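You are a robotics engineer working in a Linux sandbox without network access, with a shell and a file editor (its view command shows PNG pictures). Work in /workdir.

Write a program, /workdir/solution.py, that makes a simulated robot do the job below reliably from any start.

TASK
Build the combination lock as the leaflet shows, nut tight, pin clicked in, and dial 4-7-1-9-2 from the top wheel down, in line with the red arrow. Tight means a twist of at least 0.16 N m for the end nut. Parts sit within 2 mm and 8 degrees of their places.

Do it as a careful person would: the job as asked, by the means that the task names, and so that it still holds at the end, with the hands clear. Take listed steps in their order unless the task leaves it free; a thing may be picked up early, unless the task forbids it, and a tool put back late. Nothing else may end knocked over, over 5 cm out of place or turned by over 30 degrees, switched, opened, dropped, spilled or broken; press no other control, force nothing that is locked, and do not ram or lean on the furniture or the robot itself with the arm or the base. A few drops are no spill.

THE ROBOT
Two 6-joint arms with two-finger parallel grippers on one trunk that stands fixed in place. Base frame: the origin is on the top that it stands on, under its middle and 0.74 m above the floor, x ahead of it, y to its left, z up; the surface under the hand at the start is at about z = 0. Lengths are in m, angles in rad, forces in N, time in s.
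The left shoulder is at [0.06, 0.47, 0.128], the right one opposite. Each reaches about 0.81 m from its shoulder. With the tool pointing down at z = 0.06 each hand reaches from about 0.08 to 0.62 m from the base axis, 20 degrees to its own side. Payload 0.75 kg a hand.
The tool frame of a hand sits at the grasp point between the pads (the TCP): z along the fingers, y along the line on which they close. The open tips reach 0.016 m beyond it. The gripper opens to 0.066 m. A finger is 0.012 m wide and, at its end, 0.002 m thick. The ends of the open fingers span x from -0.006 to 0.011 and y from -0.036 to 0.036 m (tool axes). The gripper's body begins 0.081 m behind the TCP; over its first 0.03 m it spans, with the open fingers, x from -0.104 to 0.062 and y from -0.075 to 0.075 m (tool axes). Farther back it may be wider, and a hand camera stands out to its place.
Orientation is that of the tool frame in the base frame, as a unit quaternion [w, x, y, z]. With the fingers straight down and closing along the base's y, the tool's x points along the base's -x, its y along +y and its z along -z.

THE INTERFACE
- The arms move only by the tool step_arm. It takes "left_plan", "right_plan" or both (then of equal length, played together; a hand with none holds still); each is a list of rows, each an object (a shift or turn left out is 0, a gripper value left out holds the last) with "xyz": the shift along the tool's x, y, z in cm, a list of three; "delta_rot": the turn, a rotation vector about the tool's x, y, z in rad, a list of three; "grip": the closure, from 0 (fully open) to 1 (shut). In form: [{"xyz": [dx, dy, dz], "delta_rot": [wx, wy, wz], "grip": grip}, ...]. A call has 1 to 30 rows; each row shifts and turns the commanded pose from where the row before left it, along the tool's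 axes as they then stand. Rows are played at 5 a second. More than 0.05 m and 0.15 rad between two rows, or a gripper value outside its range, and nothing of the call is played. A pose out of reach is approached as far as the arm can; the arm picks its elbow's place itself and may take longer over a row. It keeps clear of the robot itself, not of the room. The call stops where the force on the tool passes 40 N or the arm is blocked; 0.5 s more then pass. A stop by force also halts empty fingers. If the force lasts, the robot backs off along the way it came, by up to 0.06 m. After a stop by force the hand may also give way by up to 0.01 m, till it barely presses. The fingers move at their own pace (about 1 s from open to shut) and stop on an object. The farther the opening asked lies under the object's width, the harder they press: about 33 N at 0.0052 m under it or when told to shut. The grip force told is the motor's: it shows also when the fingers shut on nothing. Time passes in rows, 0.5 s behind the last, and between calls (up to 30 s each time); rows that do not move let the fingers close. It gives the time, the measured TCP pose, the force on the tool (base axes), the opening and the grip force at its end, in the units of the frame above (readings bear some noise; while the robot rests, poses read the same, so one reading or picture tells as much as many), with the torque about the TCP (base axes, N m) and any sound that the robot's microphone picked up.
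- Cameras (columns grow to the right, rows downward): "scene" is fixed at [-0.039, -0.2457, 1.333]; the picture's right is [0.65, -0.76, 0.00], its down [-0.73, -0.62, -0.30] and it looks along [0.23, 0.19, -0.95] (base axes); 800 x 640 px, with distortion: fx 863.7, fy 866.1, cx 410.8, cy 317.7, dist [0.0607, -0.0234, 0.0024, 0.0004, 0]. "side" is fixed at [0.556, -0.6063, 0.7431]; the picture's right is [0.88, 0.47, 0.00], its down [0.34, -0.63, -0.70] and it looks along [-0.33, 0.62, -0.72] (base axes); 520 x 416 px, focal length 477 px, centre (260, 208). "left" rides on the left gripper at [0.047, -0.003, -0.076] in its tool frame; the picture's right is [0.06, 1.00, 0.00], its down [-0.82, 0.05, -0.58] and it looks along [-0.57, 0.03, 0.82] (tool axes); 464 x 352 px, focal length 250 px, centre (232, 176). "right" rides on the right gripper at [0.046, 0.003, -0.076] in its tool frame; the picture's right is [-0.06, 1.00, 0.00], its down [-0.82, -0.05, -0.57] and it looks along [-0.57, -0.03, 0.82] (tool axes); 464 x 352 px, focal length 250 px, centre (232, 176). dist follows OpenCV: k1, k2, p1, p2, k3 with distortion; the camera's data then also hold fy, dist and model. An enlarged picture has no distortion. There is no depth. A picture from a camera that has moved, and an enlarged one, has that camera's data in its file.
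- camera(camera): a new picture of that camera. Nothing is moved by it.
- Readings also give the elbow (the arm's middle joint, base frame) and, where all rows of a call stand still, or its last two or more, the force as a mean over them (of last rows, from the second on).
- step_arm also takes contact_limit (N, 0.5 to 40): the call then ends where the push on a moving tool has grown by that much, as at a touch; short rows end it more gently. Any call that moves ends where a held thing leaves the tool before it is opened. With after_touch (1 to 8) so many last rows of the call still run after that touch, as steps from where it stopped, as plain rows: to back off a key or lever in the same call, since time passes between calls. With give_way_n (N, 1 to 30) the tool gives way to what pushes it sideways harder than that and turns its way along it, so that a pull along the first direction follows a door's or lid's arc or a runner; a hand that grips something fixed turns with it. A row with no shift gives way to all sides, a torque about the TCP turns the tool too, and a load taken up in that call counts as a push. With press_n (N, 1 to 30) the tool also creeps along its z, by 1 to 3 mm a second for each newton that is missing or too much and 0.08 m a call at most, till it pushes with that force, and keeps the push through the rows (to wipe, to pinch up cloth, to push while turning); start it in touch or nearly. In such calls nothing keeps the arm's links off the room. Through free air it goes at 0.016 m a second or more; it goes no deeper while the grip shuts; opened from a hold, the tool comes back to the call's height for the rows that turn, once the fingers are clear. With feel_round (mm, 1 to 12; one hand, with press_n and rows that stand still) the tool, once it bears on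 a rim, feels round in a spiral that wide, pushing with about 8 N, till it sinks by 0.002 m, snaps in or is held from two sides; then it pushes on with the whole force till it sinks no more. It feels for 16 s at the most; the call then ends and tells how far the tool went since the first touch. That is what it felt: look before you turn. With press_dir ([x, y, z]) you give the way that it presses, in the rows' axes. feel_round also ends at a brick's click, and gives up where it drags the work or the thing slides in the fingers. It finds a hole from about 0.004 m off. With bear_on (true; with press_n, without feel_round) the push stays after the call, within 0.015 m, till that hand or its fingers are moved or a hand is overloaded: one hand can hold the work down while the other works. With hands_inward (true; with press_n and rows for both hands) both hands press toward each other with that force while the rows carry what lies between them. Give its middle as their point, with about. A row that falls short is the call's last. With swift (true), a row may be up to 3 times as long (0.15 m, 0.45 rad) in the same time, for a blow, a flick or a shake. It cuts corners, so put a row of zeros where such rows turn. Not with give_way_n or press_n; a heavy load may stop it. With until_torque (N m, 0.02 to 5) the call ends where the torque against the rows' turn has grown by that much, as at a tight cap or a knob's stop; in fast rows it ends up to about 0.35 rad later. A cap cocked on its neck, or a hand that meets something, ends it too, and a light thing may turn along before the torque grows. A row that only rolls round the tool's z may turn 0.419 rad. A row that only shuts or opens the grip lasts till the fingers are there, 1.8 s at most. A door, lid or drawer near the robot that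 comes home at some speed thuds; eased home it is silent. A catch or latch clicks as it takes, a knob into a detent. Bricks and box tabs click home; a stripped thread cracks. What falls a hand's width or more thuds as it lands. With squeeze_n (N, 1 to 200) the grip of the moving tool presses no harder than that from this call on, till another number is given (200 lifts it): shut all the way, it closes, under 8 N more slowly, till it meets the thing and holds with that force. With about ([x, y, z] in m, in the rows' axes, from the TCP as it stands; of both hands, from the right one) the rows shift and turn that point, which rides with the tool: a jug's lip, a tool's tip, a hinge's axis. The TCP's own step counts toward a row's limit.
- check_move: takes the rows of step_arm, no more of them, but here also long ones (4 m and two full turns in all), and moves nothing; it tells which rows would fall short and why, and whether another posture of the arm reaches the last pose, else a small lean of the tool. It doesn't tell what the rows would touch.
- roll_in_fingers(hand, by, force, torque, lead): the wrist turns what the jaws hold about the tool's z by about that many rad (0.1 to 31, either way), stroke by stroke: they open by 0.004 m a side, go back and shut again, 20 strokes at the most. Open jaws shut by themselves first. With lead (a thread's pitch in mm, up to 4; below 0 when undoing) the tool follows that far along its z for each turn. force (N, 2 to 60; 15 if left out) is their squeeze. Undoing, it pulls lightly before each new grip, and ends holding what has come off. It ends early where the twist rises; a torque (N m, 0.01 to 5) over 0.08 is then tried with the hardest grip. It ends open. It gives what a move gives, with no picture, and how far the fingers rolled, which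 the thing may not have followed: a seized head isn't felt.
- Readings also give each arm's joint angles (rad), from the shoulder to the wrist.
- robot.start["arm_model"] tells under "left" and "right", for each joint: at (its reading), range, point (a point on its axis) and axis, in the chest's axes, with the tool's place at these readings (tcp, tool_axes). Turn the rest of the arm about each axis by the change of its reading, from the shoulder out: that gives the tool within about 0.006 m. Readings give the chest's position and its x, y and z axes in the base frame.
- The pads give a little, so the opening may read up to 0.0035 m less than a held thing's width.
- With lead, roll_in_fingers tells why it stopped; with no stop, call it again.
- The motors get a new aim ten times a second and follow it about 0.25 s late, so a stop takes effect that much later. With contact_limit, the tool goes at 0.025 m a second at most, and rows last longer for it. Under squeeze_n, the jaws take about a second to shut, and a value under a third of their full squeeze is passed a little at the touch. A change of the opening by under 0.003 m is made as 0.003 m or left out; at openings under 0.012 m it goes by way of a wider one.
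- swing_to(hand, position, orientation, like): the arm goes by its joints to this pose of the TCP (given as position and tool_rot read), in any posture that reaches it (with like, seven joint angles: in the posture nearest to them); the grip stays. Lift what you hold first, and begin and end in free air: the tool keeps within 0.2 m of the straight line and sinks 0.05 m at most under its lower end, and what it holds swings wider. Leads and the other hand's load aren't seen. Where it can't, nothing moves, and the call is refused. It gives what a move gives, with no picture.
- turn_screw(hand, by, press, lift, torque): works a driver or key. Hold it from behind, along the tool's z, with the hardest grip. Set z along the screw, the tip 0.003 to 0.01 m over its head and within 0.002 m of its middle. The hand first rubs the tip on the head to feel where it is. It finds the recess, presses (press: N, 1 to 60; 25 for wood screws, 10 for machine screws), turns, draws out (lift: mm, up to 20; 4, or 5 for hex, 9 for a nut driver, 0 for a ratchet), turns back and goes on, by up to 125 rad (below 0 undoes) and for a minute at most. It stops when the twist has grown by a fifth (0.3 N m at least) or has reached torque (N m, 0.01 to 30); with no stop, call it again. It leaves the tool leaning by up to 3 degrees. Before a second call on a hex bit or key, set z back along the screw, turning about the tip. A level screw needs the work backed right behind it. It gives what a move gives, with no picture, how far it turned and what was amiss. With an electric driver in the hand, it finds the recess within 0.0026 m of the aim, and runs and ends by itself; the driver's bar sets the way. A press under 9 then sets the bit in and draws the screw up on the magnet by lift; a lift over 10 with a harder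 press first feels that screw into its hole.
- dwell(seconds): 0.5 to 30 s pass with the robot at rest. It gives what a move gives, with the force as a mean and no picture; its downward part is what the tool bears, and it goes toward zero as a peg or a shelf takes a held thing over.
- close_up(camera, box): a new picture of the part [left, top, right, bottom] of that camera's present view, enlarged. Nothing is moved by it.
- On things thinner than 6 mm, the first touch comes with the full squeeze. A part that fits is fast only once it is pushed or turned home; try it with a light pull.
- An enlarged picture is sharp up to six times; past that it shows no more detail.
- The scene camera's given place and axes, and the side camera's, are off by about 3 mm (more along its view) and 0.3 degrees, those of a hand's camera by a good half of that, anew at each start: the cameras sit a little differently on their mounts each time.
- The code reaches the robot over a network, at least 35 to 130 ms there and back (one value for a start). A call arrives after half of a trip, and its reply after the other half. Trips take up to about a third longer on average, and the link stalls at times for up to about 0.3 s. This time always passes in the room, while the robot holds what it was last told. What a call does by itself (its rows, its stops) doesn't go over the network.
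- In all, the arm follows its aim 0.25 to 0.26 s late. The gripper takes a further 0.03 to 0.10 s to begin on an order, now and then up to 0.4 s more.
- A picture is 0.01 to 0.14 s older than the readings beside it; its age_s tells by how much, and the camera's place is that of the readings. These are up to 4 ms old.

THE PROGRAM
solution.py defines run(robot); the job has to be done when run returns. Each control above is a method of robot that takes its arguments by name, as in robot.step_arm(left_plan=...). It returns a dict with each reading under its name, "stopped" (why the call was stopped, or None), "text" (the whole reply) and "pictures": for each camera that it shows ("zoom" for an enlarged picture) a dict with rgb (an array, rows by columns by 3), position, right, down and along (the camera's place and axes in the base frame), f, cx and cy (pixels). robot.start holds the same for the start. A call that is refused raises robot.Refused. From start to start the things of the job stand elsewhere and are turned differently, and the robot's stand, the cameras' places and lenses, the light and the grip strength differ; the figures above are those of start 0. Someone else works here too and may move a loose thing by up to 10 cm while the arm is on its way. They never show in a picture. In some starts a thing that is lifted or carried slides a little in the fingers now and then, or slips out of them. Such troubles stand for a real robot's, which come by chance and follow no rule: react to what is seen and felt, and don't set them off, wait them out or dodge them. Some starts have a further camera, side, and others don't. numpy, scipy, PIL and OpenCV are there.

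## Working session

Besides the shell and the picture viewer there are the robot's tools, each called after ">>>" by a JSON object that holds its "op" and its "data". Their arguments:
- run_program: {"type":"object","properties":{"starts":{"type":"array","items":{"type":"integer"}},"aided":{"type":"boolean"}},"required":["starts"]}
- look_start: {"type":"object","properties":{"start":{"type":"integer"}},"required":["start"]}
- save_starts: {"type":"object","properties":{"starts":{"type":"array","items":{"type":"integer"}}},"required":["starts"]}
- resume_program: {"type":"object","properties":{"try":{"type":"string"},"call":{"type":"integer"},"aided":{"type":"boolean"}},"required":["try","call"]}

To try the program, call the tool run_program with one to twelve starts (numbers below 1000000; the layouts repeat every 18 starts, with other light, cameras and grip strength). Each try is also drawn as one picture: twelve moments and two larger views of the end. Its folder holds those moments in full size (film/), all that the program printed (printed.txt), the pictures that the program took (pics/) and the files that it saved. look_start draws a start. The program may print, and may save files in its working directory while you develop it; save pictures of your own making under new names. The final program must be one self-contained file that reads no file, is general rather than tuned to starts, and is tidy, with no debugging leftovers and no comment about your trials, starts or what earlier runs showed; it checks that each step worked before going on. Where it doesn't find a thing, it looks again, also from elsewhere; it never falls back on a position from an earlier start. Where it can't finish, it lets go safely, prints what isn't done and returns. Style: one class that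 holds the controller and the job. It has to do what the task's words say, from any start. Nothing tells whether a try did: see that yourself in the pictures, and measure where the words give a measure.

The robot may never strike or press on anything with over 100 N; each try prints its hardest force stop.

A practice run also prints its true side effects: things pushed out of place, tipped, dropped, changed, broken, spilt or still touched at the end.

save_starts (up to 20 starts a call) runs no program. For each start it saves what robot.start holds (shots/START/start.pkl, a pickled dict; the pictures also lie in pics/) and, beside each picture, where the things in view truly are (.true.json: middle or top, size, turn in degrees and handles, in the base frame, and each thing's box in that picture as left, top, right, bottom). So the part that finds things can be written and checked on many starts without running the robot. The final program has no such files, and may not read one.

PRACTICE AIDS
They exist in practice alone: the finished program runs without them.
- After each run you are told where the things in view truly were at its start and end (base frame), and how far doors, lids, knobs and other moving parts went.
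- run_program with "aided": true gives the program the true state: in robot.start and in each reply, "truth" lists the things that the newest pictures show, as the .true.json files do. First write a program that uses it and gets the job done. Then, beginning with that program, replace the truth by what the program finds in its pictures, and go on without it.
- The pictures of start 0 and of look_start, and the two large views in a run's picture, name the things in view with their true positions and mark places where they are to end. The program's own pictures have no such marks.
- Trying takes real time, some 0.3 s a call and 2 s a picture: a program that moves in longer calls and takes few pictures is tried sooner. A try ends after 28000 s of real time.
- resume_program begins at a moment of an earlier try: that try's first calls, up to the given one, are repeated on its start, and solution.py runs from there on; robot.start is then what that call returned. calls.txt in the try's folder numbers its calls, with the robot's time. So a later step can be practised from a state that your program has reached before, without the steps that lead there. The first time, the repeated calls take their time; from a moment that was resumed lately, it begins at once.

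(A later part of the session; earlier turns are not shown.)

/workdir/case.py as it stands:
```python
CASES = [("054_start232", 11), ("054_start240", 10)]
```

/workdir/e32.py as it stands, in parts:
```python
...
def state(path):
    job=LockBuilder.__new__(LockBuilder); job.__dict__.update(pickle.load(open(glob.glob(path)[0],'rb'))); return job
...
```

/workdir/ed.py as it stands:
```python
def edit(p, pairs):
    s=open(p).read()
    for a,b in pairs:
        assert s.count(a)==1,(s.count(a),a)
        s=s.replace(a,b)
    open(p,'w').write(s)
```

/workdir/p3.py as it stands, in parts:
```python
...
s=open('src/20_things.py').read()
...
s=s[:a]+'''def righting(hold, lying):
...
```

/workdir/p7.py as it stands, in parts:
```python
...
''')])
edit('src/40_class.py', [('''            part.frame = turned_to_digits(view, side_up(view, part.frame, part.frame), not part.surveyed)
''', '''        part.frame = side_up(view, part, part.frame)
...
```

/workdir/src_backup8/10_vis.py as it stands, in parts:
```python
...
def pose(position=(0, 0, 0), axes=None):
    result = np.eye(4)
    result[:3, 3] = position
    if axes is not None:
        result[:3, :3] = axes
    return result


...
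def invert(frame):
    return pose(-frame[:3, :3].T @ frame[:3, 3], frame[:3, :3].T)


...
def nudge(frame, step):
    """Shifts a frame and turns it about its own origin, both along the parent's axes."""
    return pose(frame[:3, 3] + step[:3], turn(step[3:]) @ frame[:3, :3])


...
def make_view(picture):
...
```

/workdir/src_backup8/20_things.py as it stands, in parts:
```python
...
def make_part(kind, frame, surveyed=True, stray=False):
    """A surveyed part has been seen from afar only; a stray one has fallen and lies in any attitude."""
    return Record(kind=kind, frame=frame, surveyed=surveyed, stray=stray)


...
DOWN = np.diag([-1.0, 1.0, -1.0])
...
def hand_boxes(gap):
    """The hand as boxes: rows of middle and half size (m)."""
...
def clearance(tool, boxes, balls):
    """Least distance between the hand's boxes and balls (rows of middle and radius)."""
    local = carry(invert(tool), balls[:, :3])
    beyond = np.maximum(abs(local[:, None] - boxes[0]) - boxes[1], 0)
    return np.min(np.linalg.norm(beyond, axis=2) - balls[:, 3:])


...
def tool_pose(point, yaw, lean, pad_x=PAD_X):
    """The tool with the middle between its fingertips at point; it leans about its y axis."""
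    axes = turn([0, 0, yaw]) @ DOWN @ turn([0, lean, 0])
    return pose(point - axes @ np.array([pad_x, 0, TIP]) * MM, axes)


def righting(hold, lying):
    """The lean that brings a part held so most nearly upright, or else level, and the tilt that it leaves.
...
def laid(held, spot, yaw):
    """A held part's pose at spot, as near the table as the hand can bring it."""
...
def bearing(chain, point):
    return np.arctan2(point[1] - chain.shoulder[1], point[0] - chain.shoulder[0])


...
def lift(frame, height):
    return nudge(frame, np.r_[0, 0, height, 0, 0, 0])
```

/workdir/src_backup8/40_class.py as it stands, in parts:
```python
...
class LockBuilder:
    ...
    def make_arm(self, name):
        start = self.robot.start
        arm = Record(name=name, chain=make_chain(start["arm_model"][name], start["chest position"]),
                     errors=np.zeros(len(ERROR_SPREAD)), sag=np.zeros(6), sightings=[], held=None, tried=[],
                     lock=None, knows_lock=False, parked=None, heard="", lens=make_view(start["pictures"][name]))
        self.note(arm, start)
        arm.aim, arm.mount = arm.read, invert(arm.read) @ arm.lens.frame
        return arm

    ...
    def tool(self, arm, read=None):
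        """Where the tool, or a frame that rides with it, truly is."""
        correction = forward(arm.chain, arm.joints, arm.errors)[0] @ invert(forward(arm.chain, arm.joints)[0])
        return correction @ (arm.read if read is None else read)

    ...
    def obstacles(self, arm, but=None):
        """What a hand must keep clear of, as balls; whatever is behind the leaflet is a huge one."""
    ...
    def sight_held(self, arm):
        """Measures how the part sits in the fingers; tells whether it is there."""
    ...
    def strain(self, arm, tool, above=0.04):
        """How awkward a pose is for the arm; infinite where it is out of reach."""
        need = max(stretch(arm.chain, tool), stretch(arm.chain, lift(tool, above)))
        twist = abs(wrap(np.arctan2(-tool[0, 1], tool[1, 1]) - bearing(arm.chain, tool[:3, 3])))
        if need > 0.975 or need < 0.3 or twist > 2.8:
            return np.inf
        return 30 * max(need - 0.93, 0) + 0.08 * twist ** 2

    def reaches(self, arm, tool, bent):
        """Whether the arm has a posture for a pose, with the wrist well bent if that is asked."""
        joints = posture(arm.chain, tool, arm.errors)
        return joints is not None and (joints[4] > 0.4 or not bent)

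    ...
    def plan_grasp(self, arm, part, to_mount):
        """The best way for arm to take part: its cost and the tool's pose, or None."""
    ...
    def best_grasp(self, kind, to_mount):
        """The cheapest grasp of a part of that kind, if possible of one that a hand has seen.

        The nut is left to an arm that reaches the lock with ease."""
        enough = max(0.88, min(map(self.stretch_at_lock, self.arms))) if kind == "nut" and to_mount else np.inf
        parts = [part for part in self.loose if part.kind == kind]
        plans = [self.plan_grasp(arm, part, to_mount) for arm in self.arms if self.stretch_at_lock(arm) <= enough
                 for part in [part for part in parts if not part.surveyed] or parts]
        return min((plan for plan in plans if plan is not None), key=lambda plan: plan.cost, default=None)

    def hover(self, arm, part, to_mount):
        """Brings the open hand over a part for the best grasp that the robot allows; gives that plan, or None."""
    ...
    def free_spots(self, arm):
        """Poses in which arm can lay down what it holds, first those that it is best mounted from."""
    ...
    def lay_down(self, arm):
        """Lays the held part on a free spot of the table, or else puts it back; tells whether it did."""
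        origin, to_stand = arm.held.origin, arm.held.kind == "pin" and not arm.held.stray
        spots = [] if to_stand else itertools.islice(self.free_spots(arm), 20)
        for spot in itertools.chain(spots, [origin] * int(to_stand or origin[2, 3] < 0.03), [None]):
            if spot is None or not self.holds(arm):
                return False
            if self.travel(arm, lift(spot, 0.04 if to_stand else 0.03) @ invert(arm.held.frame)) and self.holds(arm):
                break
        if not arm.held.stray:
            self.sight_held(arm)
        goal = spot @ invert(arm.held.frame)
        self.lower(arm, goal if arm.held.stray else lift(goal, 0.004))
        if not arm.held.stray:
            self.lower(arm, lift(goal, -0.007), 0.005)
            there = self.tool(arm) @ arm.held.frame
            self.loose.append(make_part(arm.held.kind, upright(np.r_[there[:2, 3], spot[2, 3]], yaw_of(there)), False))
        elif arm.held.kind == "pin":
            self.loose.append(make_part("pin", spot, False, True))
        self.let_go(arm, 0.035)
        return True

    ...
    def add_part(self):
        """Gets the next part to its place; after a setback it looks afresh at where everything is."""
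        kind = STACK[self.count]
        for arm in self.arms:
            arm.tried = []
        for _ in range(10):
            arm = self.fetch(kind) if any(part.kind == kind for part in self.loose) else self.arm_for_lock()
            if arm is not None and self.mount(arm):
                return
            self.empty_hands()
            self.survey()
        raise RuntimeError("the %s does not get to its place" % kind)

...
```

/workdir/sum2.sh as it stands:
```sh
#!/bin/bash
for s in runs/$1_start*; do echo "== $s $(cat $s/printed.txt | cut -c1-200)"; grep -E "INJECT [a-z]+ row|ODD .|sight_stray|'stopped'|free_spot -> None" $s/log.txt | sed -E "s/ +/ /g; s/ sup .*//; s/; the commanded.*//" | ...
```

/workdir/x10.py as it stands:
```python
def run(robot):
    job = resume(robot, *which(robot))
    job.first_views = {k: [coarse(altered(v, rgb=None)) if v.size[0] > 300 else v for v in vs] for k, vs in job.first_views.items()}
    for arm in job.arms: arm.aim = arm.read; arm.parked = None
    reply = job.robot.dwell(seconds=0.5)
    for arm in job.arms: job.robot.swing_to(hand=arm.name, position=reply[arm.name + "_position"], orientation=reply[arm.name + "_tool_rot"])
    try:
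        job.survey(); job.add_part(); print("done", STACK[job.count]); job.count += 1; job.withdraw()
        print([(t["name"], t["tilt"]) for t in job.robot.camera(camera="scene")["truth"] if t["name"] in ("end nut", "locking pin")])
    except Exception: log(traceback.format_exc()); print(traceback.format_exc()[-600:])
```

>>> {"op": "run_program", "data": {"starts": [239,241,242,243,244,245,246,247,248], "aided": true}}

```text
start 239: the program ran to its end; ended at 969 s after 1033 calls; force stops 0; side effects: none; picture: runs/057_start239/film.png
truly, at the start (base frame, m): wheel hub middle [0.074, 0.26, 0.006], turned 26.0 degrees; number wheel middle [0.178, -0.103, 0.004], turned 30.0 degrees; wheel hub middle [0.225, 0.351, 0.006], turned 28.0 degrees; number wheel middle [0.255, -0.251, 0.004], turned 156.0 degrees; wheel hub middle [-0.03, 0.319, 0.006], turned 15.0 degrees; number wheel middle [-0.068, -0.287, 0.004], turned -5.0 degrees; wheel hub middle [0.279, 0.339, 0.006], turned 92.0 degrees; number wheel middle [0.104, -0.143, 0.004], turned 168.0 degrees; wheel hub middle [0.079, 0.144, 0.006], turned 88.0 degrees; number wheel middle [0.208, 0.05, 0.004], turned 12.0 degrees; thrust collar middle [0.205, 0.123, 0.004], turned 120.0 degrees; end nut middle [-0.085, 0.07, 0.005], turned -99.0 degrees; locking pin middle [0.128, -0.239, 0.044], turned -123.0 degrees; combination lock leaflet middle [0.39, 0.051, 0.133], turned -89.0 degrees; combination lock body middle [0.118, 0.02, 0.063], turned -90.0 degrees; pin stand middle [0.128, -0.239, 0.017], turned -123.0 degrees
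truly, at the end (base frame, m): 
Not done: the hub does not get to its place; left to do: hub, wheel, collar, nut, pin, dialling.

start 241: the program ran to its end; ended at 1003 s after 966 calls; force stops 0; side effects: none; picture: runs/057_start241/film.png
truly, at the start (base frame, m): wheel hub middle [0.167, 0.142, 0.006], turned 152.0 degrees; number wheel middle [0.284, -0.118, 0.004], turned 17.0 degrees; wheel hub middle [0.168, 0.262, 0.006], turned -115.0 degrees; number wheel middle [0.162, -0.187, 0.004], turned -85.0 degrees; wheel hub middle [0.162, 0.346, 0.006], turned 120.0 degrees; number wheel middle [0.167, -0.261, 0.004], turned -77.0 degrees; wheel hub middle [0.188, -0.001, 0.006], turned 107.0 degrees; number wheel middle [0.425, -0.196, 0.004], turned -84.0 degrees; wheel hub middle [0.371, 0.029, 0.006], turned -100.0 degrees; number wheel middle [0.26, -0.045, 0.004], turned -24.0 degrees; thrust collar middle [0.336, 0.164, 0.004], turned -123.0 degrees; end nut middle [0.31, 0.408, 0.005], turned 159.0 degrees; locking pin middle [0.372, -0.052, 0.044], turned -99.0 degrees; combination lock body middle [0.268, 0.07, 0.063], turned -90.0 degrees; pin stand middle [0.372, -0.052, 0.017], turned -99.0 degrees; combination lock leaflet middle [0.525, 0.085, 0.133], turned -92.0 degrees
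truly, at the end (base frame, m): wheel hub middle [0.27, 0.07, 0.069], turned 86.0 degrees; number wheel middle [0.27, 0.07, 0.07], turned -127.0 degrees; wheel hub middle [0.27, 0.071, 0.091], turned 93.0 degrees; number wheel middle [0.269, 0.07, 0.059], turned -52.0 degrees; wheel hub middle [0.27, 0.071, 0.058], turned 86.0 degrees; number wheel middle [0.269, 0.071, 0.092], turned 126.0 degrees; wheel hub middle [0.27, 0.07, 0.08], turned 86.0 degrees; number wheel middle [0.27, 0.07, 0.081], turned 20.0 degrees; wheel hub middle [0.27, 0.071, 0.047], turned -94.0 degrees; number wheel middle [0.269, 0.071, 0.048], turned -158.0 degrees; thrust collar middle [0.27, 0.071, 0.101], turned -141.0 degrees; end nut middle [0.27, 0.07, 0.11], turned 140.0 degrees; locking pin middle [0.27, 0.07, 0.105], turned -90.0 degrees

start 242: the program ran to its end; ended at 1050 s after 1006 calls; force stops 0; side effects: none; picture: runs/057_start242/film.png
truly, at the start (base frame, m): wheel hub middle [0.012, 0.128, 0.006], turned 13.0 degrees; number wheel middle [0.161, -0.093, 0.004], turned -138.0 degrees; wheel hub middle [0.175, -0.027, 0.006], turned -130.0 degrees; number wheel middle [0.226, -0.449, 0.004], turned -162.0 degrees; wheel hub middle [0.316, -0.017, 0.006], turned -64.0 degrees; number wheel middle [0.347, -0.155, 0.004], turned -145.0 degrees; wheel hub middle [0.097, 0.109, 0.006], turned -120.0 degrees; number wheel middle [0.229, -0.244, 0.004], turned -173.0 degrees; wheel hub middle [0.336, 0.068, 0.006], turned -167.0 degrees; number wheel middle [0.179, -0.177, 0.004], turned 29.0 degrees; thrust collar middle [0.41, -0.172, 0.004], turned -95.0 degrees; end nut middle [0.293, 0.191, 0.005], turned -178.0 degrees; locking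 pin middle [0.307, -0.299, 0.044], turned -58.0 degrees; pin stand middle [0.307, -0.299, 0.017], turned -58.0 degrees; combination lock body middle [0.268, -0.13, 0.063], turned -90.0 degrees
truly, at the end (base frame, m): wheel hub middle [0.27, -0.129, 0.08], turned -89.0 degrees; number wheel middle [0.27, -0.129, 0.059], turned -52.0 degrees; wheel hub middle [0.27, -0.13, 0.058], turned -89.0 degrees; number wheel middle [0.269, -0.129, 0.048], turned -161.0 degrees; wheel hub middle [0.27, -0.13, 0.047], turned -88.0 degrees; number wheel middle [0.269, -0.129, 0.081], turned 21.0 degrees; wheel hub middle [0.27, -0.13, 0.069], turned -89.0 degrees; number wheel middle [0.27, -0.13, 0.092], turned 130.0 degrees; wheel hub middle [0.27, -0.13, 0.091], turned 91.0 degrees; number wheel middle [0.269, -0.13, 0.07], turned -122.0 degrees; thrust collar middle [0.27, -0.13, 0.101], turned 169.0 degrees; end nut middle [0.27, -0.13, 0.11], turned -146.0 degrees; locking pin middle [0.27, -0.13, 0.105], turned -144.0 degrees; pin stand middle [0.306, -0.301, 0.017], turned -58.0 degrees

start 243: the program ran to its end; ended at 1013 s after 919 calls; force stops 0; side effects: none; picture: runs/057_start243/film.png
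truly, at the start (base frame, m): wheel hub middle [0.322, -0.092, 0.006], turned 57.0 degrees; number wheel middle [0.28, 0.146, 0.004], turned 42.0 degrees; wheel hub middle [0.041, 0.203, 0.006], turned -60.0 degrees; number wheel middle [0.299, 0.047, 0.004], turned -63.0 degrees; wheel hub middle [0.174, 0.305, 0.006], turned 108.0 degrees; number wheel middle [0.179, -0.245, 0.004], turned -89.0 degrees; wheel hub middle [0.292, 0.217, 0.006], turned -145.0 degrees; number wheel middle [-0.005, -0.147, 0.004], turned 156.0 degrees; wheel hub middle [0.346, 0.294, 0.006], turned 162.0 degrees; number wheel middle [0.07, -0.078, 0.004], turned -174.0 degrees; thrust collar middle [0.231, -0.115, 0.004], turned -46.0 degrees; end nut middle [0.098, 0.068, 0.005], turned 158.0 degrees; locking pin middle [0.285, -0.238, 0.044], turned -125.0 degrees; combination lock leaflet middle [0.487, 0.04, 0.133], turned -94.0 degrees; pin stand middle [0.285, -0.238, 0.017], turned -125.0 degrees; combination lock body middle [0.218, 0.02, 0.063], turned -90.0 degrees
truly, at the end (base frame, m): wheel hub middle [0.22, 0.02, 0.047], turned 87.0 degrees; number wheel middle [0.22, 0.02, 0.059], turned -51.0 degrees; wheel hub middle [0.22, 0.02, 0.091], turned -93.0 degrees; number wheel middle [0.22, 0.02, 0.092], turned 122.0 degrees; wheel hub middle [0.22, 0.02, 0.069], turned 87.0 degrees; number wheel middle [0.22, 0.02, 0.048], turned -159.0 degrees; wheel hub middle [0.22, 0.02, 0.08], turned -93.0 degrees; number wheel middle [0.22, 0.02, 0.07], turned -127.0 degrees; wheel hub middle [0.22, 0.02, 0.058], turned 87.0 degrees; number wheel middle [0.22, 0.02, 0.081], turned 17.0 degrees; thrust collar middle [0.22, 0.02, 0.101], turned -45.0 degrees; end nut middle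 [0.22, 0.02, 0.11], turned -165.0 degrees; locking pin middle [0.22, 0.02, 0.105], turned -76.0 degrees; pin stand middle [0.282, -0.242, 0.017], turned -120.0 degrees

start 244: the program ran to its end; ended at 1047 s after 1026 calls; force stops 0; side effects: none; picture: runs/057_start244/film.png
truly, at the start (base frame, m): wheel hub middle [0.404, 0.261, 0.006], turned -63.0 degrees; number wheel middle [0.537, -0.288, 0.004], turned 149.0 degrees; wheel hub middle [0.449, 0.349, 0.006], turned -126.0 degrees; number wheel middle [0.412, 0.014, 0.004], turned -14.0 degrees; wheel hub middle [0.168, -0.025, 0.006], turned 25.0 degrees; number wheel middle [0.089, -0.313, 0.004], turned 165.0 degrees; wheel hub middle [0.384, 0.149, 0.006], turned -26.0 degrees; number wheel middle [0.411, -0.31, 0.004], turned -153.0 degrees; wheel hub middle [0.277, 0.347, 0.006], turned 81.0 degrees; number wheel middle [0.232, -0.247, 0.004], turned -9.0 degrees; thrust collar middle [0.315, 0.253, 0.004], turned 176.0 degrees; end nut middle [0.28, -0.076, 0.005], turned -137.0 degrees; locking pin middle [0.366, -0.219, 0.044], turned -78.0 degrees; combination lock body middle [0.318, 0.02, 0.063], turned -90.0 degrees; pin stand middle [0.366, -0.219, 0.017], turned -78.0 degrees; combination lock leaflet middle [0.589, 0.035, 0.133], turned -88.0 degrees
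truly, at the end (base frame, m): wheel hub middle [0.32, 0.02, 0.047], turned -92.0 degrees; number wheel middle [0.32, 0.02, 0.059], turned -50.0 degrees; wheel hub middle [0.32, 0.02, 0.091], turned -90.0 degrees; number wheel middle [0.32, 0.02, 0.092], turned 127.0 degrees; wheel hub middle [0.32, 0.02, 0.069], turned 88.0 degrees; number wheel middle [0.32, 0.02, 0.081], turned 21.0 degrees; wheel hub middle [0.32, 0.02, 0.08], turned -92.0 degrees; number wheel middle [0.32, 0.02, 0.07], turned -122.0 degrees; wheel hub middle [0.32, 0.02, 0.058], turned 88.0 degrees; number wheel middle [0.32, 0.02, 0.048], turned -158.0 degrees; thrust collar middle [0.32, 0.02, 0.101], turned -180.0 degrees; end nut middle [0.32, 0.02, 0.11], turned -65.0 degrees; locking pin middle [0.32, 0.02, 0.105], turned -61.0 degrees; pin stand middle [0.365, -0.221, 0.017], turned -78.0 degrees

start 245: the program ran to its end; ended at 1296 s after 1182 calls; force stops 0; side effects: none; picture: runs/057_start245/film.png
truly, at the start (base frame, m): wheel hub middle [0.17, 0.042, 0.006], turned -104.0 degrees; number wheel middle [0.259, -0.325, 0.004], turned -48.0 degrees; wheel hub middle [0.229, 0.138, 0.006], turned 98.0 degrees; number wheel middle [0.426, -0.036, 0.004], turned -113.0 degrees; wheel hub middle [0.287, 0.145, 0.006], turned 65.0 degrees; number wheel middle [0.208, -0.114, 0.004], turned 125.0 degrees; wheel hub middle [0.346, 0.131, 0.006], turned 67.0 degrees; number wheel middle [0.147, -0.045, 0.004], turned -117.0 degrees; wheel hub middle [0.424, 0.122, 0.006], turned -108.0 degrees; number wheel middle [0.305, -0.065, 0.004], turned -29.0 degrees; thrust collar middle [0.376, 0.351, 0.004], turned 54.0 degrees; end nut middle [0.313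, 0.215, 0.005], turned 54.0 degrees; locking pin middle [0.317, -0.144, 0.044], turned -60.0 degrees; combination lock body middle [0.318, 0.02, 0.063], turned -90.0 degrees; pin stand middle [0.317, -0.144, 0.017], turned -60.0 degrees; combination lock leaflet middle [0.59, 0.02, 0.133], turned -90.0 degrees
truly, at the end (base frame, m): wheel hub middle [0.32, 0.02, 0.047], turned -91.0 degrees; number wheel middle [0.319, 0.021, 0.07], turned -127.0 degrees; wheel hub middle [0.319, 0.02, 0.058], turned 86.0 degrees; number wheel middle [0.32, 0.02, 0.059], turned -52.0 degrees; wheel hub middle [0.319, 0.02, 0.091], turned 88.0 degrees; number wheel middle [0.319, 0.02, 0.092], turned 127.0 degrees; wheel hub middle [0.319, 0.02, 0.08], turned 88.0 degrees; number wheel middle [0.32, 0.02, 0.048], turned -161.0 degrees; wheel hub middle [0.319, 0.02, 0.069], turned -92.0 degrees; number wheel middle [0.319, 0.021, 0.081], turned 20.0 degrees; thrust collar middle [0.319, 0.02, 0.101], turned 47.0 degrees; end nut middle [0.319, 0.02, 0.11], turned 53.0 degrees; locking pin middle [0.319, 0.02, 0.105], turned 67.0 degrees

start 246: the program ran to its end; ended at 1123 s after 1226 calls; force stops 0; side effects: none; picture: runs/057_start246/film.png
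truly, at the start (base frame, m): wheel hub middle [0.304, 0.007, 0.006], turned -142.0 degrees; number wheel middle [0.133, 0.034, 0.004], turned 138.0 degrees; wheel hub middle [0.085, -0.078, 0.006], turned 78.0 degrees; number wheel middle [0.291, -0.273, 0.004], turned 95.0 degrees; wheel hub middle [0.352, 0.065, 0.006], turned -123.0 degrees; number wheel middle [0.129, -0.25, 0.004], turned -28.0 degrees; wheel hub middle [0.241, 0.0, 0.006], turned 25.0 degrees; number wheel middle [0.31, -0.475, 0.004], turned 42.0 degrees; wheel hub middle [0.43, 0.145, 0.006], turned -173.0 degrees; number wheel middle [0.105, -0.168, 0.004], turned -95.0 degrees; thrust collar middle [0.167, -0.041, 0.004], turned -62.0 degrees; end nut middle [0.151, 0.132, 0.005], turned 47.0 degrees; locking pin middle [0.309, -0.375, 0.044], turned -88.0 degrees; pin stand middle [0.309, -0.375, 0.017], turned -88.0 degrees; combination lock body middle [0.218, -0.13, 0.063], turned -90.0 degrees; combination lock leaflet middle [0.492, -0.132, 0.133], turned -91.0 degrees
truly, at the end (base frame, m): number wheel middle [0.22, -0.13, 0.092], turned 125.0 degrees; number wheel middle [0.22, -0.13, 0.048], turned -159.0 degrees; number wheel middle [0.219, -0.13, 0.07], turned -125.0 degrees; number wheel middle [0.22, -0.13, 0.059], turned -56.0 degrees; wheel hub middle [0.22, -0.13, 0.08], turned 90.0 degrees; number wheel middle [0.22, -0.13, 0.081], turned 18.0 degrees; thrust collar middle [0.22, -0.13, 0.101], turned -43.0 degrees; end nut middle [0.22, -0.13, 0.11], turned 42.0 degrees; locking pin middle [0.22, -0.13, 0.105], turned -55.0 degrees; pin stand middle [0.307, -0.375, 0.017], turned -88.0 degrees

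start 247: the program ran to its end; ended at 975 s after 893 calls; force stops 0; side effects: none; picture: runs/057_start247/film.png
truly, at the start (base frame, m): wheel hub middle [0.099, 0.204, 0.006], turned -149.0 degrees; number wheel middle [0.206, -0.221, 0.004], turned -56.0 degrees; wheel hub middle [0.352, 0.27, 0.006], turned -65.0 degrees; number wheel middle [0.255, 0.007, 0.004], turned 95.0 degrees; wheel hub middle [0.173, 0.055, 0.006], turned 15.0 degrees; number wheel middle [0.368, -0.351, 0.004], turned 16.0 degrees; wheel hub middle [0.263, -0.062, 0.006], turned 57.0 degrees; number wheel middle [0.197, -0.078, 0.004], turned 26.0 degrees; wheel hub middle [0.115, 0.007, 0.006], turned 49.0 degrees; number wheel middle [0.307, -0.176, 0.004], turned 51.0 degrees; thrust collar middle [0.441, -0.042, 0.004], turned -140.0 degrees; end nut middle [0.334, 0.026, 0.005], turned -151.0 degrees; locking pin middle [0.434, -0.148, 0.044], turned -65.0 degrees; combination lock body middle [0.318, -0.08, 0.063], turned -90.0 degrees; combination lock leaflet middle [0.593, -0.001, 0.133], turned -90.0 degrees; pin stand middle [0.434, -0.148, 0.017], turned -65.0 degrees
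truly, at the end (base frame, m): wheel hub middle [0.32, -0.08, 0.091], turned -91.0 degrees; number wheel middle [0.32, -0.08, 0.048], turned -160.0 degrees; wheel hub middle [0.32, -0.08, 0.08], turned -91.0 degrees; number wheel middle [0.32, -0.08, 0.07], turned -123.0 degrees; wheel hub middle [0.32, -0.08, 0.047], turned -91.0 degrees; number wheel middle [0.32, -0.08, 0.059], turned -52.0 degrees; wheel hub middle [0.32, -0.08, 0.069], turned 89.0 degrees; number wheel middle [0.32, -0.08, 0.092], turned 125.0 degrees; wheel hub middle [0.32, -0.08, 0.058], turned 89.0 degrees; number wheel middle [0.32, -0.08, 0.081], turned 20.0 degrees; thrust collar middle [0.32, -0.08, 0.101], turned -138.0 degrees; end nut middle [0.32, -0.08, 0.11], turned -168.0 degrees; locking pin middle [0.32, -0.08, 0.105], turned -58.0 degrees

start 248: the program ran to its end; ended at 1111 s after 1116 calls; force stops 0; side effects: none; picture: runs/057_start248/film.png
truly, at the start (base frame, m): wheel hub middle [0.364, -0.142, 0.006], turned -64.0 degrees; number wheel middle [0.368, 0.08, 0.004], turned 107.0 degrees; wheel hub middle [0.472, 0.214, 0.006], turned 36.0 degrees; number wheel middle [0.26, -0.272, 0.004], turned -155.0 degrees; wheel hub middle [0.22, 0.298, 0.006], turned -75.0 degrees; number wheel middle [0.435, -0.331, 0.004], turned 118.0 degrees; wheel hub middle [0.302, 0.225, 0.006], turned 59.0 degrees; number wheel middle [0.122, -0.023, 0.004], turned 115.0 degrees; wheel hub middle [0.421, -0.085, 0.006], turned -76.0 degrees; number wheel middle [0.2, -0.102, 0.004], turned -22.0 degrees; thrust collar middle [0.172, 0.044, 0.004], turned -45.0 degrees; end nut middle [0.277, 0.113, 0.005], turned -147.0 degrees; locking pin middle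 [0.42, -0.253, 0.044], turned -99.0 degrees; combination lock body middle [0.318, -0.03, 0.063], turned -90.0 degrees; pin stand middle [0.42, -0.253, 0.017], turned -99.0 degrees; combination lock leaflet middle [0.594, -0.047, 0.133], turned -91.0 degrees
truly, at the end (base frame, m): wheel hub middle [0.319, -0.03, 0.058], turned -89.0 degrees; number wheel middle [0.319, -0.03, 0.081], turned 22.0 degrees; wheel hub middle [0.319, -0.03, 0.091], turned -88.0 degrees; number wheel middle [0.32, -0.03, 0.092], turned 123.0 degrees; number wheel middle [0.32, -0.03, 0.07], turned -124.0 degrees; wheel hub middle [0.319, -0.03, 0.08], turned 92.0 degrees; number wheel middle [0.319, -0.03, 0.059], turned -54.0 degrees; wheel hub middle [0.319, -0.03, 0.047], turned -89.0 degrees; number wheel middle [0.319, -0.03, 0.048], turned -158.0 degrees; thrust collar middle [0.32, -0.03, 0.101], turned -28.0 degrees; end nut middle [0.32, -0.03, 0.11], turned -148.0 degrees; locking pin middle [0.32, -0.03, 0.105], turned -73.0 degrees; pin stand middle [0.418, -0.254, 0.017], turned -98.0 degrees
```

```bash
cd /workdir; cat runs/057*/log.txt | grep -cE "INJECT [a-z]+ row"; for s in runs/057_start*; do grep DONE $s/log.txt | tail -1 | sed 's/.*mem/mem/'; done | tr '\n' ' '; echo; cat runs/057*/log.txt | grep "SIDE nut" | sed -E 's/.*nut //' | tr '\n' ';'; echo; s=runs/057_start239; grep -E "INJECT [a-z]+ row|ODD .|sight_stray|'stopped'|DONE" $s/log.txt | sed -E "s/ +/ /g; s/ sup .*//; s/; the commanded.*//" | cut -c1-130 | uniq -f2 | grep -v DONE | head -12; F='s/ +/ /g; s/ sag \[[^]]*\]//; s/ sup .*//'; grep -vE "steer|settle|tiles|scene$|side$|park|empty_hands|grip ->|ODD|check_move" $s/log.txt | tail -14 | sed -E "$F" | cut -c1-150
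```

```text
28
mem 356 mem 284 mem 337 mem 308 mem 300 mem 275 mem 364 mem 279 mem 316 
0.84 0.54 z 1.0 -> 1.0;0.84 0.53 z 1.0 -> 1.0;0.83 0.50 z 1.0 -> 1.0;0.88 0.45 z 1.0 -> 1.0;0.94 0.59 z 1.0 -> 1.0;0.90 0.55 z 1.0 -> 1.0;0.92 0.58 z 1.0 -> 1.0;0.88 0.54 z 1.0 -> 1.0;0.86 0.45 z 1.0 -> 1.0;0.94 0.57 z 1.0 -> 1.0;0.88 0.54 z 1.0 -> 1.0;0.84 0.53 z 1.0 -> 1.0;0.85 0.53 z 1.0 -> 1.0;0.91 0.44 z 1.0 -> 1.0;0.86 0.55 z 1.0 -> 1.0;0.84 0.55 z 1.0 -> 1.0;0.86 0.55 z 1.0 -> 1.0;0.85 0.50 z 1.0 -> 1.0;0.91 0.56 z 1.0 -> 1.0;
 229.0 c239 INJECT wheel row 7 of 16
 400.8 c410 INJECT hub row 10 of 13
 523.2 c538 INJECT hub row 8 of 10
 557.5 c581 sight_stray -> True d107 waist [ 60.67 102.67 7.89] axis [ 0. -0. -1.] tilt 180
 596.9 c629 sight_stray -> True d109 waist [ 60.04 100.21 9.46] axis [ 0. -0. -1.] tilt 180
 612.6 c633 sight_stray -> True d111 waist [ 60.03 100.81 8.17] axis [ 0. -0. -1.] tilt 180
 641.5 c678 ODD wheel hub [0.066, 0.1, 0.006] tilt 180 z [0.0, 0.011];
 652.8 c682 sight_stray -> True d113 waist [60.87 99.76 9.45] axis [ 0. -0. -1.] tilt 180
 661.4 c685 sight_stray -> True d115 waist [ 61.78 100.29 8.21] axis [-0. -0. -1.] tilt 180
 682.9 c727 ODD wheel hub [0.067, 0.099, 0.006] tilt 180 z [0.0, 0.011];
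 694.1 c731 sight_stray -> True d117 waist [61.86 98.84 9.61] axis [ 0. -0. -1.] tilt 180
 708.3 c735 sight_stray -> True d119 waist [62.24 99.43 9.01] axis [ 0. 0. -1.] tilt 180
 934.6 c987 sight_part -> True
 940.7 c991 lower left [53.8 100.5 13.3] 0.0090 0.0110
 942.8 c993 lower -> 0.0008 
 945.7 c995 pick -> True 
 945.7 c995 lay_down left
 948.3 c997 travel -> True z 43.7 miss [-0.2 0.3 0.1 0.1 -0.1 -0.3] F [-0.7 -0.9 3.4] gap 28.2
 948.3 c997 lower left [54.5 100.0 13.7]
 951.7 c1000 lower -> 0.0001 
 951.7 c1000 let_go left 0.0350
 954.1 c1002 lay_down -> True 
 954.1 c1002 best_grasp -> None 
 954.1 c1002 survey
 964.3 c1005 travel -> True z 247.5 miss [-1.2 -0.7 -2.1 1.2 1.8 0.2] F [ 0.2 -0.5 -3.1] gap 42.2
 964.3 c1032 survey -> None lock [120.5 20.0 0.0] leaflet [297.3 44.8 0.0] pin[113.3 -237.1 6.0] collar[191.4 122.8 0.0] wheel[193.9 49.8 0.0] nut[-97
```

```bash
cd /workdir && cat > e38.py <<'E'
from e32 import *
from e31 import trial
job=state('runs/057_start239/state_07_*'); job.count=8; job.allowed=lambda *a:True
job.loose=[p for p in job.loose if p.kind!='hub']
for xy in ((.061,.1),(.06,-.1),(.15,.15),(.15,-.12),(.0,.15),(.22,-.05)):
    f=pose([*xy,.011],DOWN); part=make_part('hub',f,False,True)
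    job.loose.append(part)
    for a in job.arms:
        a.tried=[]; out=[]
        for k in range(5):
            p=job.plan_grasp(a,part,False)
            if p is None: break
            a.held=Record(kind='hub',stray=True,frame=invert(p.tool)@f,origin=f); job.loose.pop()
            r=righting(a.held.frame,False); s=next(job.free_spots(a),None); job.loose.append(part)
            out.append('c%.1f lean%.2f rel%.2f tilt%.2f %s'%(p.cost,np.arccos(-p.tool[2,2]),*r,None if s is None else s[:2,3].round(2))); a.held=None; a.tried.append((p.tool,1.))
        print(xy,a.name,'; '.join(out[:2]))
    job.loose.pop()
E
python3 e38.py
```

```text
(0.061, 0.1) left c11.6 lean0.78 rel-1.30 tilt-1.06 None; c11.7 lean0.78 rel-1.30 tilt-1.06 None
(0.061, 0.1) right c17.6 lean0.57 rel-1.30 tilt-1.27 [ 0.08 -0.09]; c18.6 lean0.57 rel-1.30 tilt-1.27 [ 0.08 -0.09]
(0.06, -0.1) left c11.8 lean0.78 rel-1.30 tilt-1.06 None; c12.8 lean0.78 rel-1.30 tilt-1.06 None
(0.06, -0.1) right c11.5 lean0.78 rel-1.30 tilt-1.06 [ 0.08 -0.08]; c11.6 lean0.78 rel-1.30 tilt-1.06 [ 0.08 -0.08]
(0.15, 0.15) left c11.5 lean0.78 rel-1.30 tilt-1.06 None; c11.6 lean0.78 rel-1.30 tilt-1.06 None
(0.15, 0.15) right c12.2 lean0.78 rel-1.30 tilt-1.06 [ 0.08 -0.08]; c12.3 lean0.78 rel-1.30 tilt-1.06 [ 0.08 -0.08]
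(0.15, -0.12) left c11.7 lean0.78 rel-1.30 tilt-1.06 None; c12.0 lean0.78 rel-1.30 tilt-1.06 None
(0.15, -0.12) right c11.3 lean0.78 rel-1.30 tilt-1.06 [ 0.08 -0.08]; c11.5 lean0.78 rel-1.30 tilt-1.06 [ 0.08 -0.08]
(0.0, 0.15) left c11.4 lean0.78 rel-1.30 tilt-1.06 None; c11.5 lean0.78 rel-1.30 tilt-1.06 None
(0.0, 0.15) right c12.9 lean0.78 rel-1.30 tilt-1.06 [ 0.08 -0.08]; c13.0 lean0.78 rel-1.30 tilt-1.06 [ 0.08 -0.08]
(0.22, -0.05) left c11.9 lean0.78 rel-1.30 tilt-1.06 None; c12.7 lean0.78 rel-1.30 tilt-1.06 None
(0.22, -0.05) right c12.3 lean0.78 rel-1.30 tilt-1.06 [ 0.08 -0.08]; c12.5 lean0.78 rel-1.30 tilt-1.06 [ 0.08 -0.08]
```

```bash
cd /workdir && cat > e39.py <<'E'
from e32 import *
job=state('runs/057_start239/state_07_*'); job.count=8
job.loose=[p for p in job.loose if p.kind!='hub']
f=pose([.061,.1,.011],DOWN); part=make_part('hub',f,False,True); a=job.arms[0]; a.tried=[]
p=job.plan_grasp(a,part,False); a.held=Record(kind='hub',stray=True,frame=invert(p.tool)@f,origin=f)
balls,boxes=job.obstacles(a),hand_boxes(42); low=balls[balls[:,2]<.1]; nearer=min(job.arms,key=job.stretch_at_lock); print(nearer.name)
for x in np.arange(.32,-.09,-.04):
    s=''
    for y in np.arange(.5,-.3,-.04):
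        spot=np.array([x,y,0]); room=np.min(np.linalg.norm(low[:,:2]-spot[:2],axis=1)-low[:,3]); ahead=laid(a.held,spot,bearing(a.chain,spot)); c='.'
        if room<.033: c='#'
        elif not np.isfinite(job.strain(a,ahead@invert(a.held.frame))): c='s'
        else:
            for angle in np.linspace(-2.4,2.4,13):
                fr=nudge(ahead,np.r_[0,0,0,0,0,angle]); tool=fr@invert(a.held.frame)
                if np.isfinite(job.strain(a,tool)) and job.reaches(a,tool,True):
                    if c=='.': c='c'
                    if min(clearance(lift(tool,h),boxes,balls) for h in (0,.02,.04))>.012: c='O' if np.isfinite(job.strain(nearer,tool_pose(spot,bearing(nearer.chain,spot),0),.06)) else 'o'
        s+=c
    print('%5.2f'%x,s)
E
python3 e39.py
```

```text
left
 0.32 ssssss############..
 0.28 ssssss############..
 0.24 ssssssssssc#cc......
 0.20 sssssssss####c......
 0.16 sssssssss######...##
 0.12 ssssssssss#####..###
 0.08 s.ssssssss#####..###
 0.04 s.sssssssss####.....
 0.00 sssssssssss####.....
-0.04 sssssssssss####.....
-0.08 ssssssssss####......
```

```bash
cd /workdir && cat > p8.py <<'E'
from ed import edit
edit('src/40_class.py', [
('''                     lock=None, knows_lock=False, parked=None, heard="", lens=make_view(start["pictures"][name]))
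''','''                     put_backs=0, lock=None, knows_lock=False, parked=None, heard="",
                     lens=make_view(start["pictures"][name]))
'''),
('''        The nut is left to an arm that reaches the lock with ease."""
''','''        The nut is left to an arm that reaches the lock with ease; an arm that had to put a part back gives way."""
'''),
('''        return min((plan for plan in plans if plan is not None), key=lambda plan: plan.cost, default=None)
''','''        return min((plan for plan in plans if plan is not None),
                   key=lambda plan: plan.cost + 4 * plan.arm.put_backs * (not to_mount), default=None)
'''),
('''                break
        if not arm.held.stray:
            self.sight_held(arm)
''','''                break
        arm.put_backs += spot is origin
        if not arm.held.stray:
            self.sight_held(arm)
'''),
('''            arm.tried = []
''','''            arm.tried, arm.put_backs = [], 0
''')])
E
python3 p8.py; awk 'length>120' src/*.py; grep -E "travel -> True" runs/057_start239/log.txt | awk '$1+0>630 && $1+0<645' | cut -c1-50; echo 'CASES = [("057_start239", 7)]' > case.py; ./build.sh t9.py x6.py x10.py case.py
```

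```text
 641.5 c650     travel -> True z 247.0 miss [-3.7 
```

>>> {"op": "resume_program", "data": {"try": "057_start239", "call": 650, "aided": true}}

```text
start 239: the program ran to its end; ended at 1127 s after 511 calls; force stops 34, the hardest at 67 N; side effects: none; picture: runs/058_start239/film.png
truly, at the start (base frame, m): wheel hub middle [0.074, 0.26, 0.006], turned 26.0 degrees; number wheel middle [0.178, -0.103, 0.004], turned 30.0 degrees; wheel hub middle [0.225, 0.351, 0.006], turned 28.0 degrees; number wheel middle [0.255, -0.251, 0.004], turned 156.0 degrees; wheel hub middle [-0.03, 0.319, 0.006], turned 15.0 degrees; number wheel middle [-0.068, -0.287, 0.004], turned -5.0 degrees; wheel hub middle [0.279, 0.339, 0.006], turned 92.0 degrees; number wheel middle [0.104, -0.143, 0.004], turned 168.0 degrees; wheel hub middle [0.079, 0.144, 0.006], turned 88.0 degrees; number wheel middle [0.208, 0.05, 0.004], turned 12.0 degrees; thrust collar middle [0.205, 0.123, 0.004], turned 120.0 degrees; end nut middle [-0.085, 0.07, 0.005], turned -99.0 degrees; locking pin middle [0.128, -0.239, 0.044], turned -123.0 degrees; combination lock leaflet middle [0.39, 0.051, 0.133], turned -89.0 degrees; combination lock body middle [0.118, 0.02, 0.063], turned -90.0 degrees; pin stand middle [0.128, -0.239, 0.017], turned -123.0 degrees
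truly, at the end (base frame, m): number wheel middle [0.12, 0.02, 0.059], turned -49.0 degrees; wheel hub middle [0.12, 0.02, 0.08], turned -92.0 degrees; number wheel middle [0.12, 0.02, 0.048], turned -154.0 degrees; number wheel middle [0.12, 0.021, 0.07], turned -119.0 degrees; wheel hub middle [0.12, 0.02, 0.058], turned 92.0 degrees; number wheel middle [0.12, 0.02, 0.081], turned 31.0 degrees; number wheel middle [0.208, 0.05, 0.004], turned 12.0 degrees; thrust collar middle [0.205, 0.123, 0.004], turned 120.0 degrees; end nut middle [-0.085, 0.07, 0.005], turned -99.0 degrees; locking pin middle [0.128, -0.239, 0.044], turned -123.0 degrees; pin stand middle [0.128, -0.239, 0.017], turned -123.0 degrees
Traceback (most recent call last):
  File "solution.py", line 2231, in run
    job.survey(); job.add_part(); print("done", STACK[job.count]); job.count += 1; job.withdraw()
                  ~~~~~~~~~~~~^^
  File "solution.py", line 2083, in g
    try: r = f(self, *a, **k)
             ~^^^^^^^^^^^^^^^
  File "solution.py", line 1847, in add_part
    raise RuntimeError("the %s does not get to its place" % kind)
RuntimeError: the hub does not get to its place
```

```bash
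cd /workdir && s=runs/058_start239; F='s/ +/ /g; s/ sag \[[^]]*\]//; s/ sup .*//; s/; the commanded.*//'; n=$(grep -n "'stopped'" $s/log.txt | head -1 | cut -d: -f1); sed -n "$((n-6)),$((n+16))p" $s/log.txt | sed -E "$F" | cut -c1-200; grep "'stopped'" $s/log.txt | awk '{print $1}' | tr '\n' ' '; ls $s/film
```

```text
 831.0 c743 travel -> True z 192.1 miss [ 1.1 0.9 3.6 -0.3 -0.6 0.8] F [-6.7 9.7 -3.9] gap 42.2
 833.1 c746 travel -> True z 197.7 miss [-4.3 -0.3 -2.1 0.3 0.1 -0.5] F [ 6.1 -8.5 2. ] gap 42.2
 836.3 c749 travel -> True z 195.6 miss [-1. -3.8 -0. 1.3 0. 0.1] F [ 1.7 -4.3 2.7] gap 42.2
 838.4 c752 travel -> True z 194.1 miss [ 1.1 0.7 1.5 -0.9 -0.2 -0.3] F [-3.2 3.6 -2.9] gap 42.2
 840.3 c755 travel -> True z 193.5 miss [ 0.2 -0.3 2.2 0. -0.3 0.5] F [-5.9 2.8 -2.7] gap 42.2
 840.3 c756 travel -> False z 193.6 miss [ 122.6 -237.5 2. 0. -0.3 -10.4] F [-5.9 2.8 -2.7] gap 42.2
 842.7 c758 !! step_arm {'stopped': 'stopped in row 8 (left hand): the force on the tool passed its limit at 40 N (the readings are from after the stop)
 847.0 c761 !! step_arm {'stopped': 'stopped in row 11 (left hand): the force on the tool passed its limit at 43 N (the readings are from after the stop)
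 852.2 c764 !! step_arm {'stopped': 'stopped in row 12 (left hand): the force on the tool passed its limit at 40 N (the readings are from after the stop)
 858.2 c767 !! step_arm {'stopped': 'stopped in row 15 (left hand): the force on the tool passed its limit at 40 N (the readings are from after the stop)
 864.4 c770 !! step_arm {'stopped': 'stopped in row 13 (left hand): the force on the tool passed its limit at 40 N (the readings are from after the stop)
 870.6 c773 !! step_arm {'stopped': 'stopped in row 15 (left hand): the force on the tool passed its limit at 40 N (the readings are from after the stop)
 873.5 c774 travel -> False z 196.1 miss [ 120.7 -124.9 -0.5 0.4 0.1 -2.2] F [1.3 1.1 2.9] gap 42.2
 876.6 c776 travel -> True z 196.7 miss [ 0.6 1.9 -1.1 1. 1.2 0.4] F [ 2.6 -2. 2.7] gap 42.2
 879.3 c779 travel -> True z 191.2 miss [-0.9 -6.9 4.4 0.7 -1.5 -1.2] F [-5.1 0.5 -3.8] gap 42.2
 882.4 c782 !! step_arm {'stopped': 'stopped in row 12 (left hand): the force on the tool passed its limit at 62 N (the readings are from after the stop)
 888.2 c785 !! step_arm {'stopped': 'stopped in row 14 (left hand): the force on the tool passed its limit at 63 N (the readings are from after the stop)
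 894.5 c788 !! step_arm {'stopped': 'stopped in row 15 (left hand): the force on the tool passed its limit at 48 N (the readings are from after the stop)
 901.0 c791 !! step_arm {'stopped': 'stopped in row 15 (left hand): the force on the tool passed its limit at 45 N (the readings are from after the stop)
 907.6 c794 !! step_arm {'stopped': 'stopped in row 14 (left hand): the force on the tool passed its limit at 56 N (the readings are from after the stop)
 913.9 c797 !! step_arm {'stopped': 'stopped in row 15 (left hand): the force on the tool passed its limit at 49 N (the readings are from after the stop)
 916.7 c798 travel -> False z 188.8 miss [ 238.1 -129.4 6.8 1.3 0.1 2.9] F [ 1.2 -3.7 2.8] gap 42.2
 918.6 c800 travel -> True z 190.7 miss [-3. 2.9 4.9 -0.2 -0.8 -0.1] F [-5.2 0.7 -3.1] gap 42.2
842.7 847.0 852.2 858.2 864.4 870.6 882.4 888.2 894.5 901.0 907.6 913.9 920.5 923.8 928.1 933.0 938.0 972.5 976.9 982.1 988.2 994.9 1001.3 1013.2 1019.0 1025.2 1031.5 1037.7 1044.0 1050.7 1054.1 1058.5 1063.3 1068.5 00_0s.png
01_56s.png
02_103s.png
03_164s.png
04_261s.png
05_401s.png
06_648s.png
07_746s.png
08_855s.png
09_1054s.png
10_1107s.png
11_1127s.png
```

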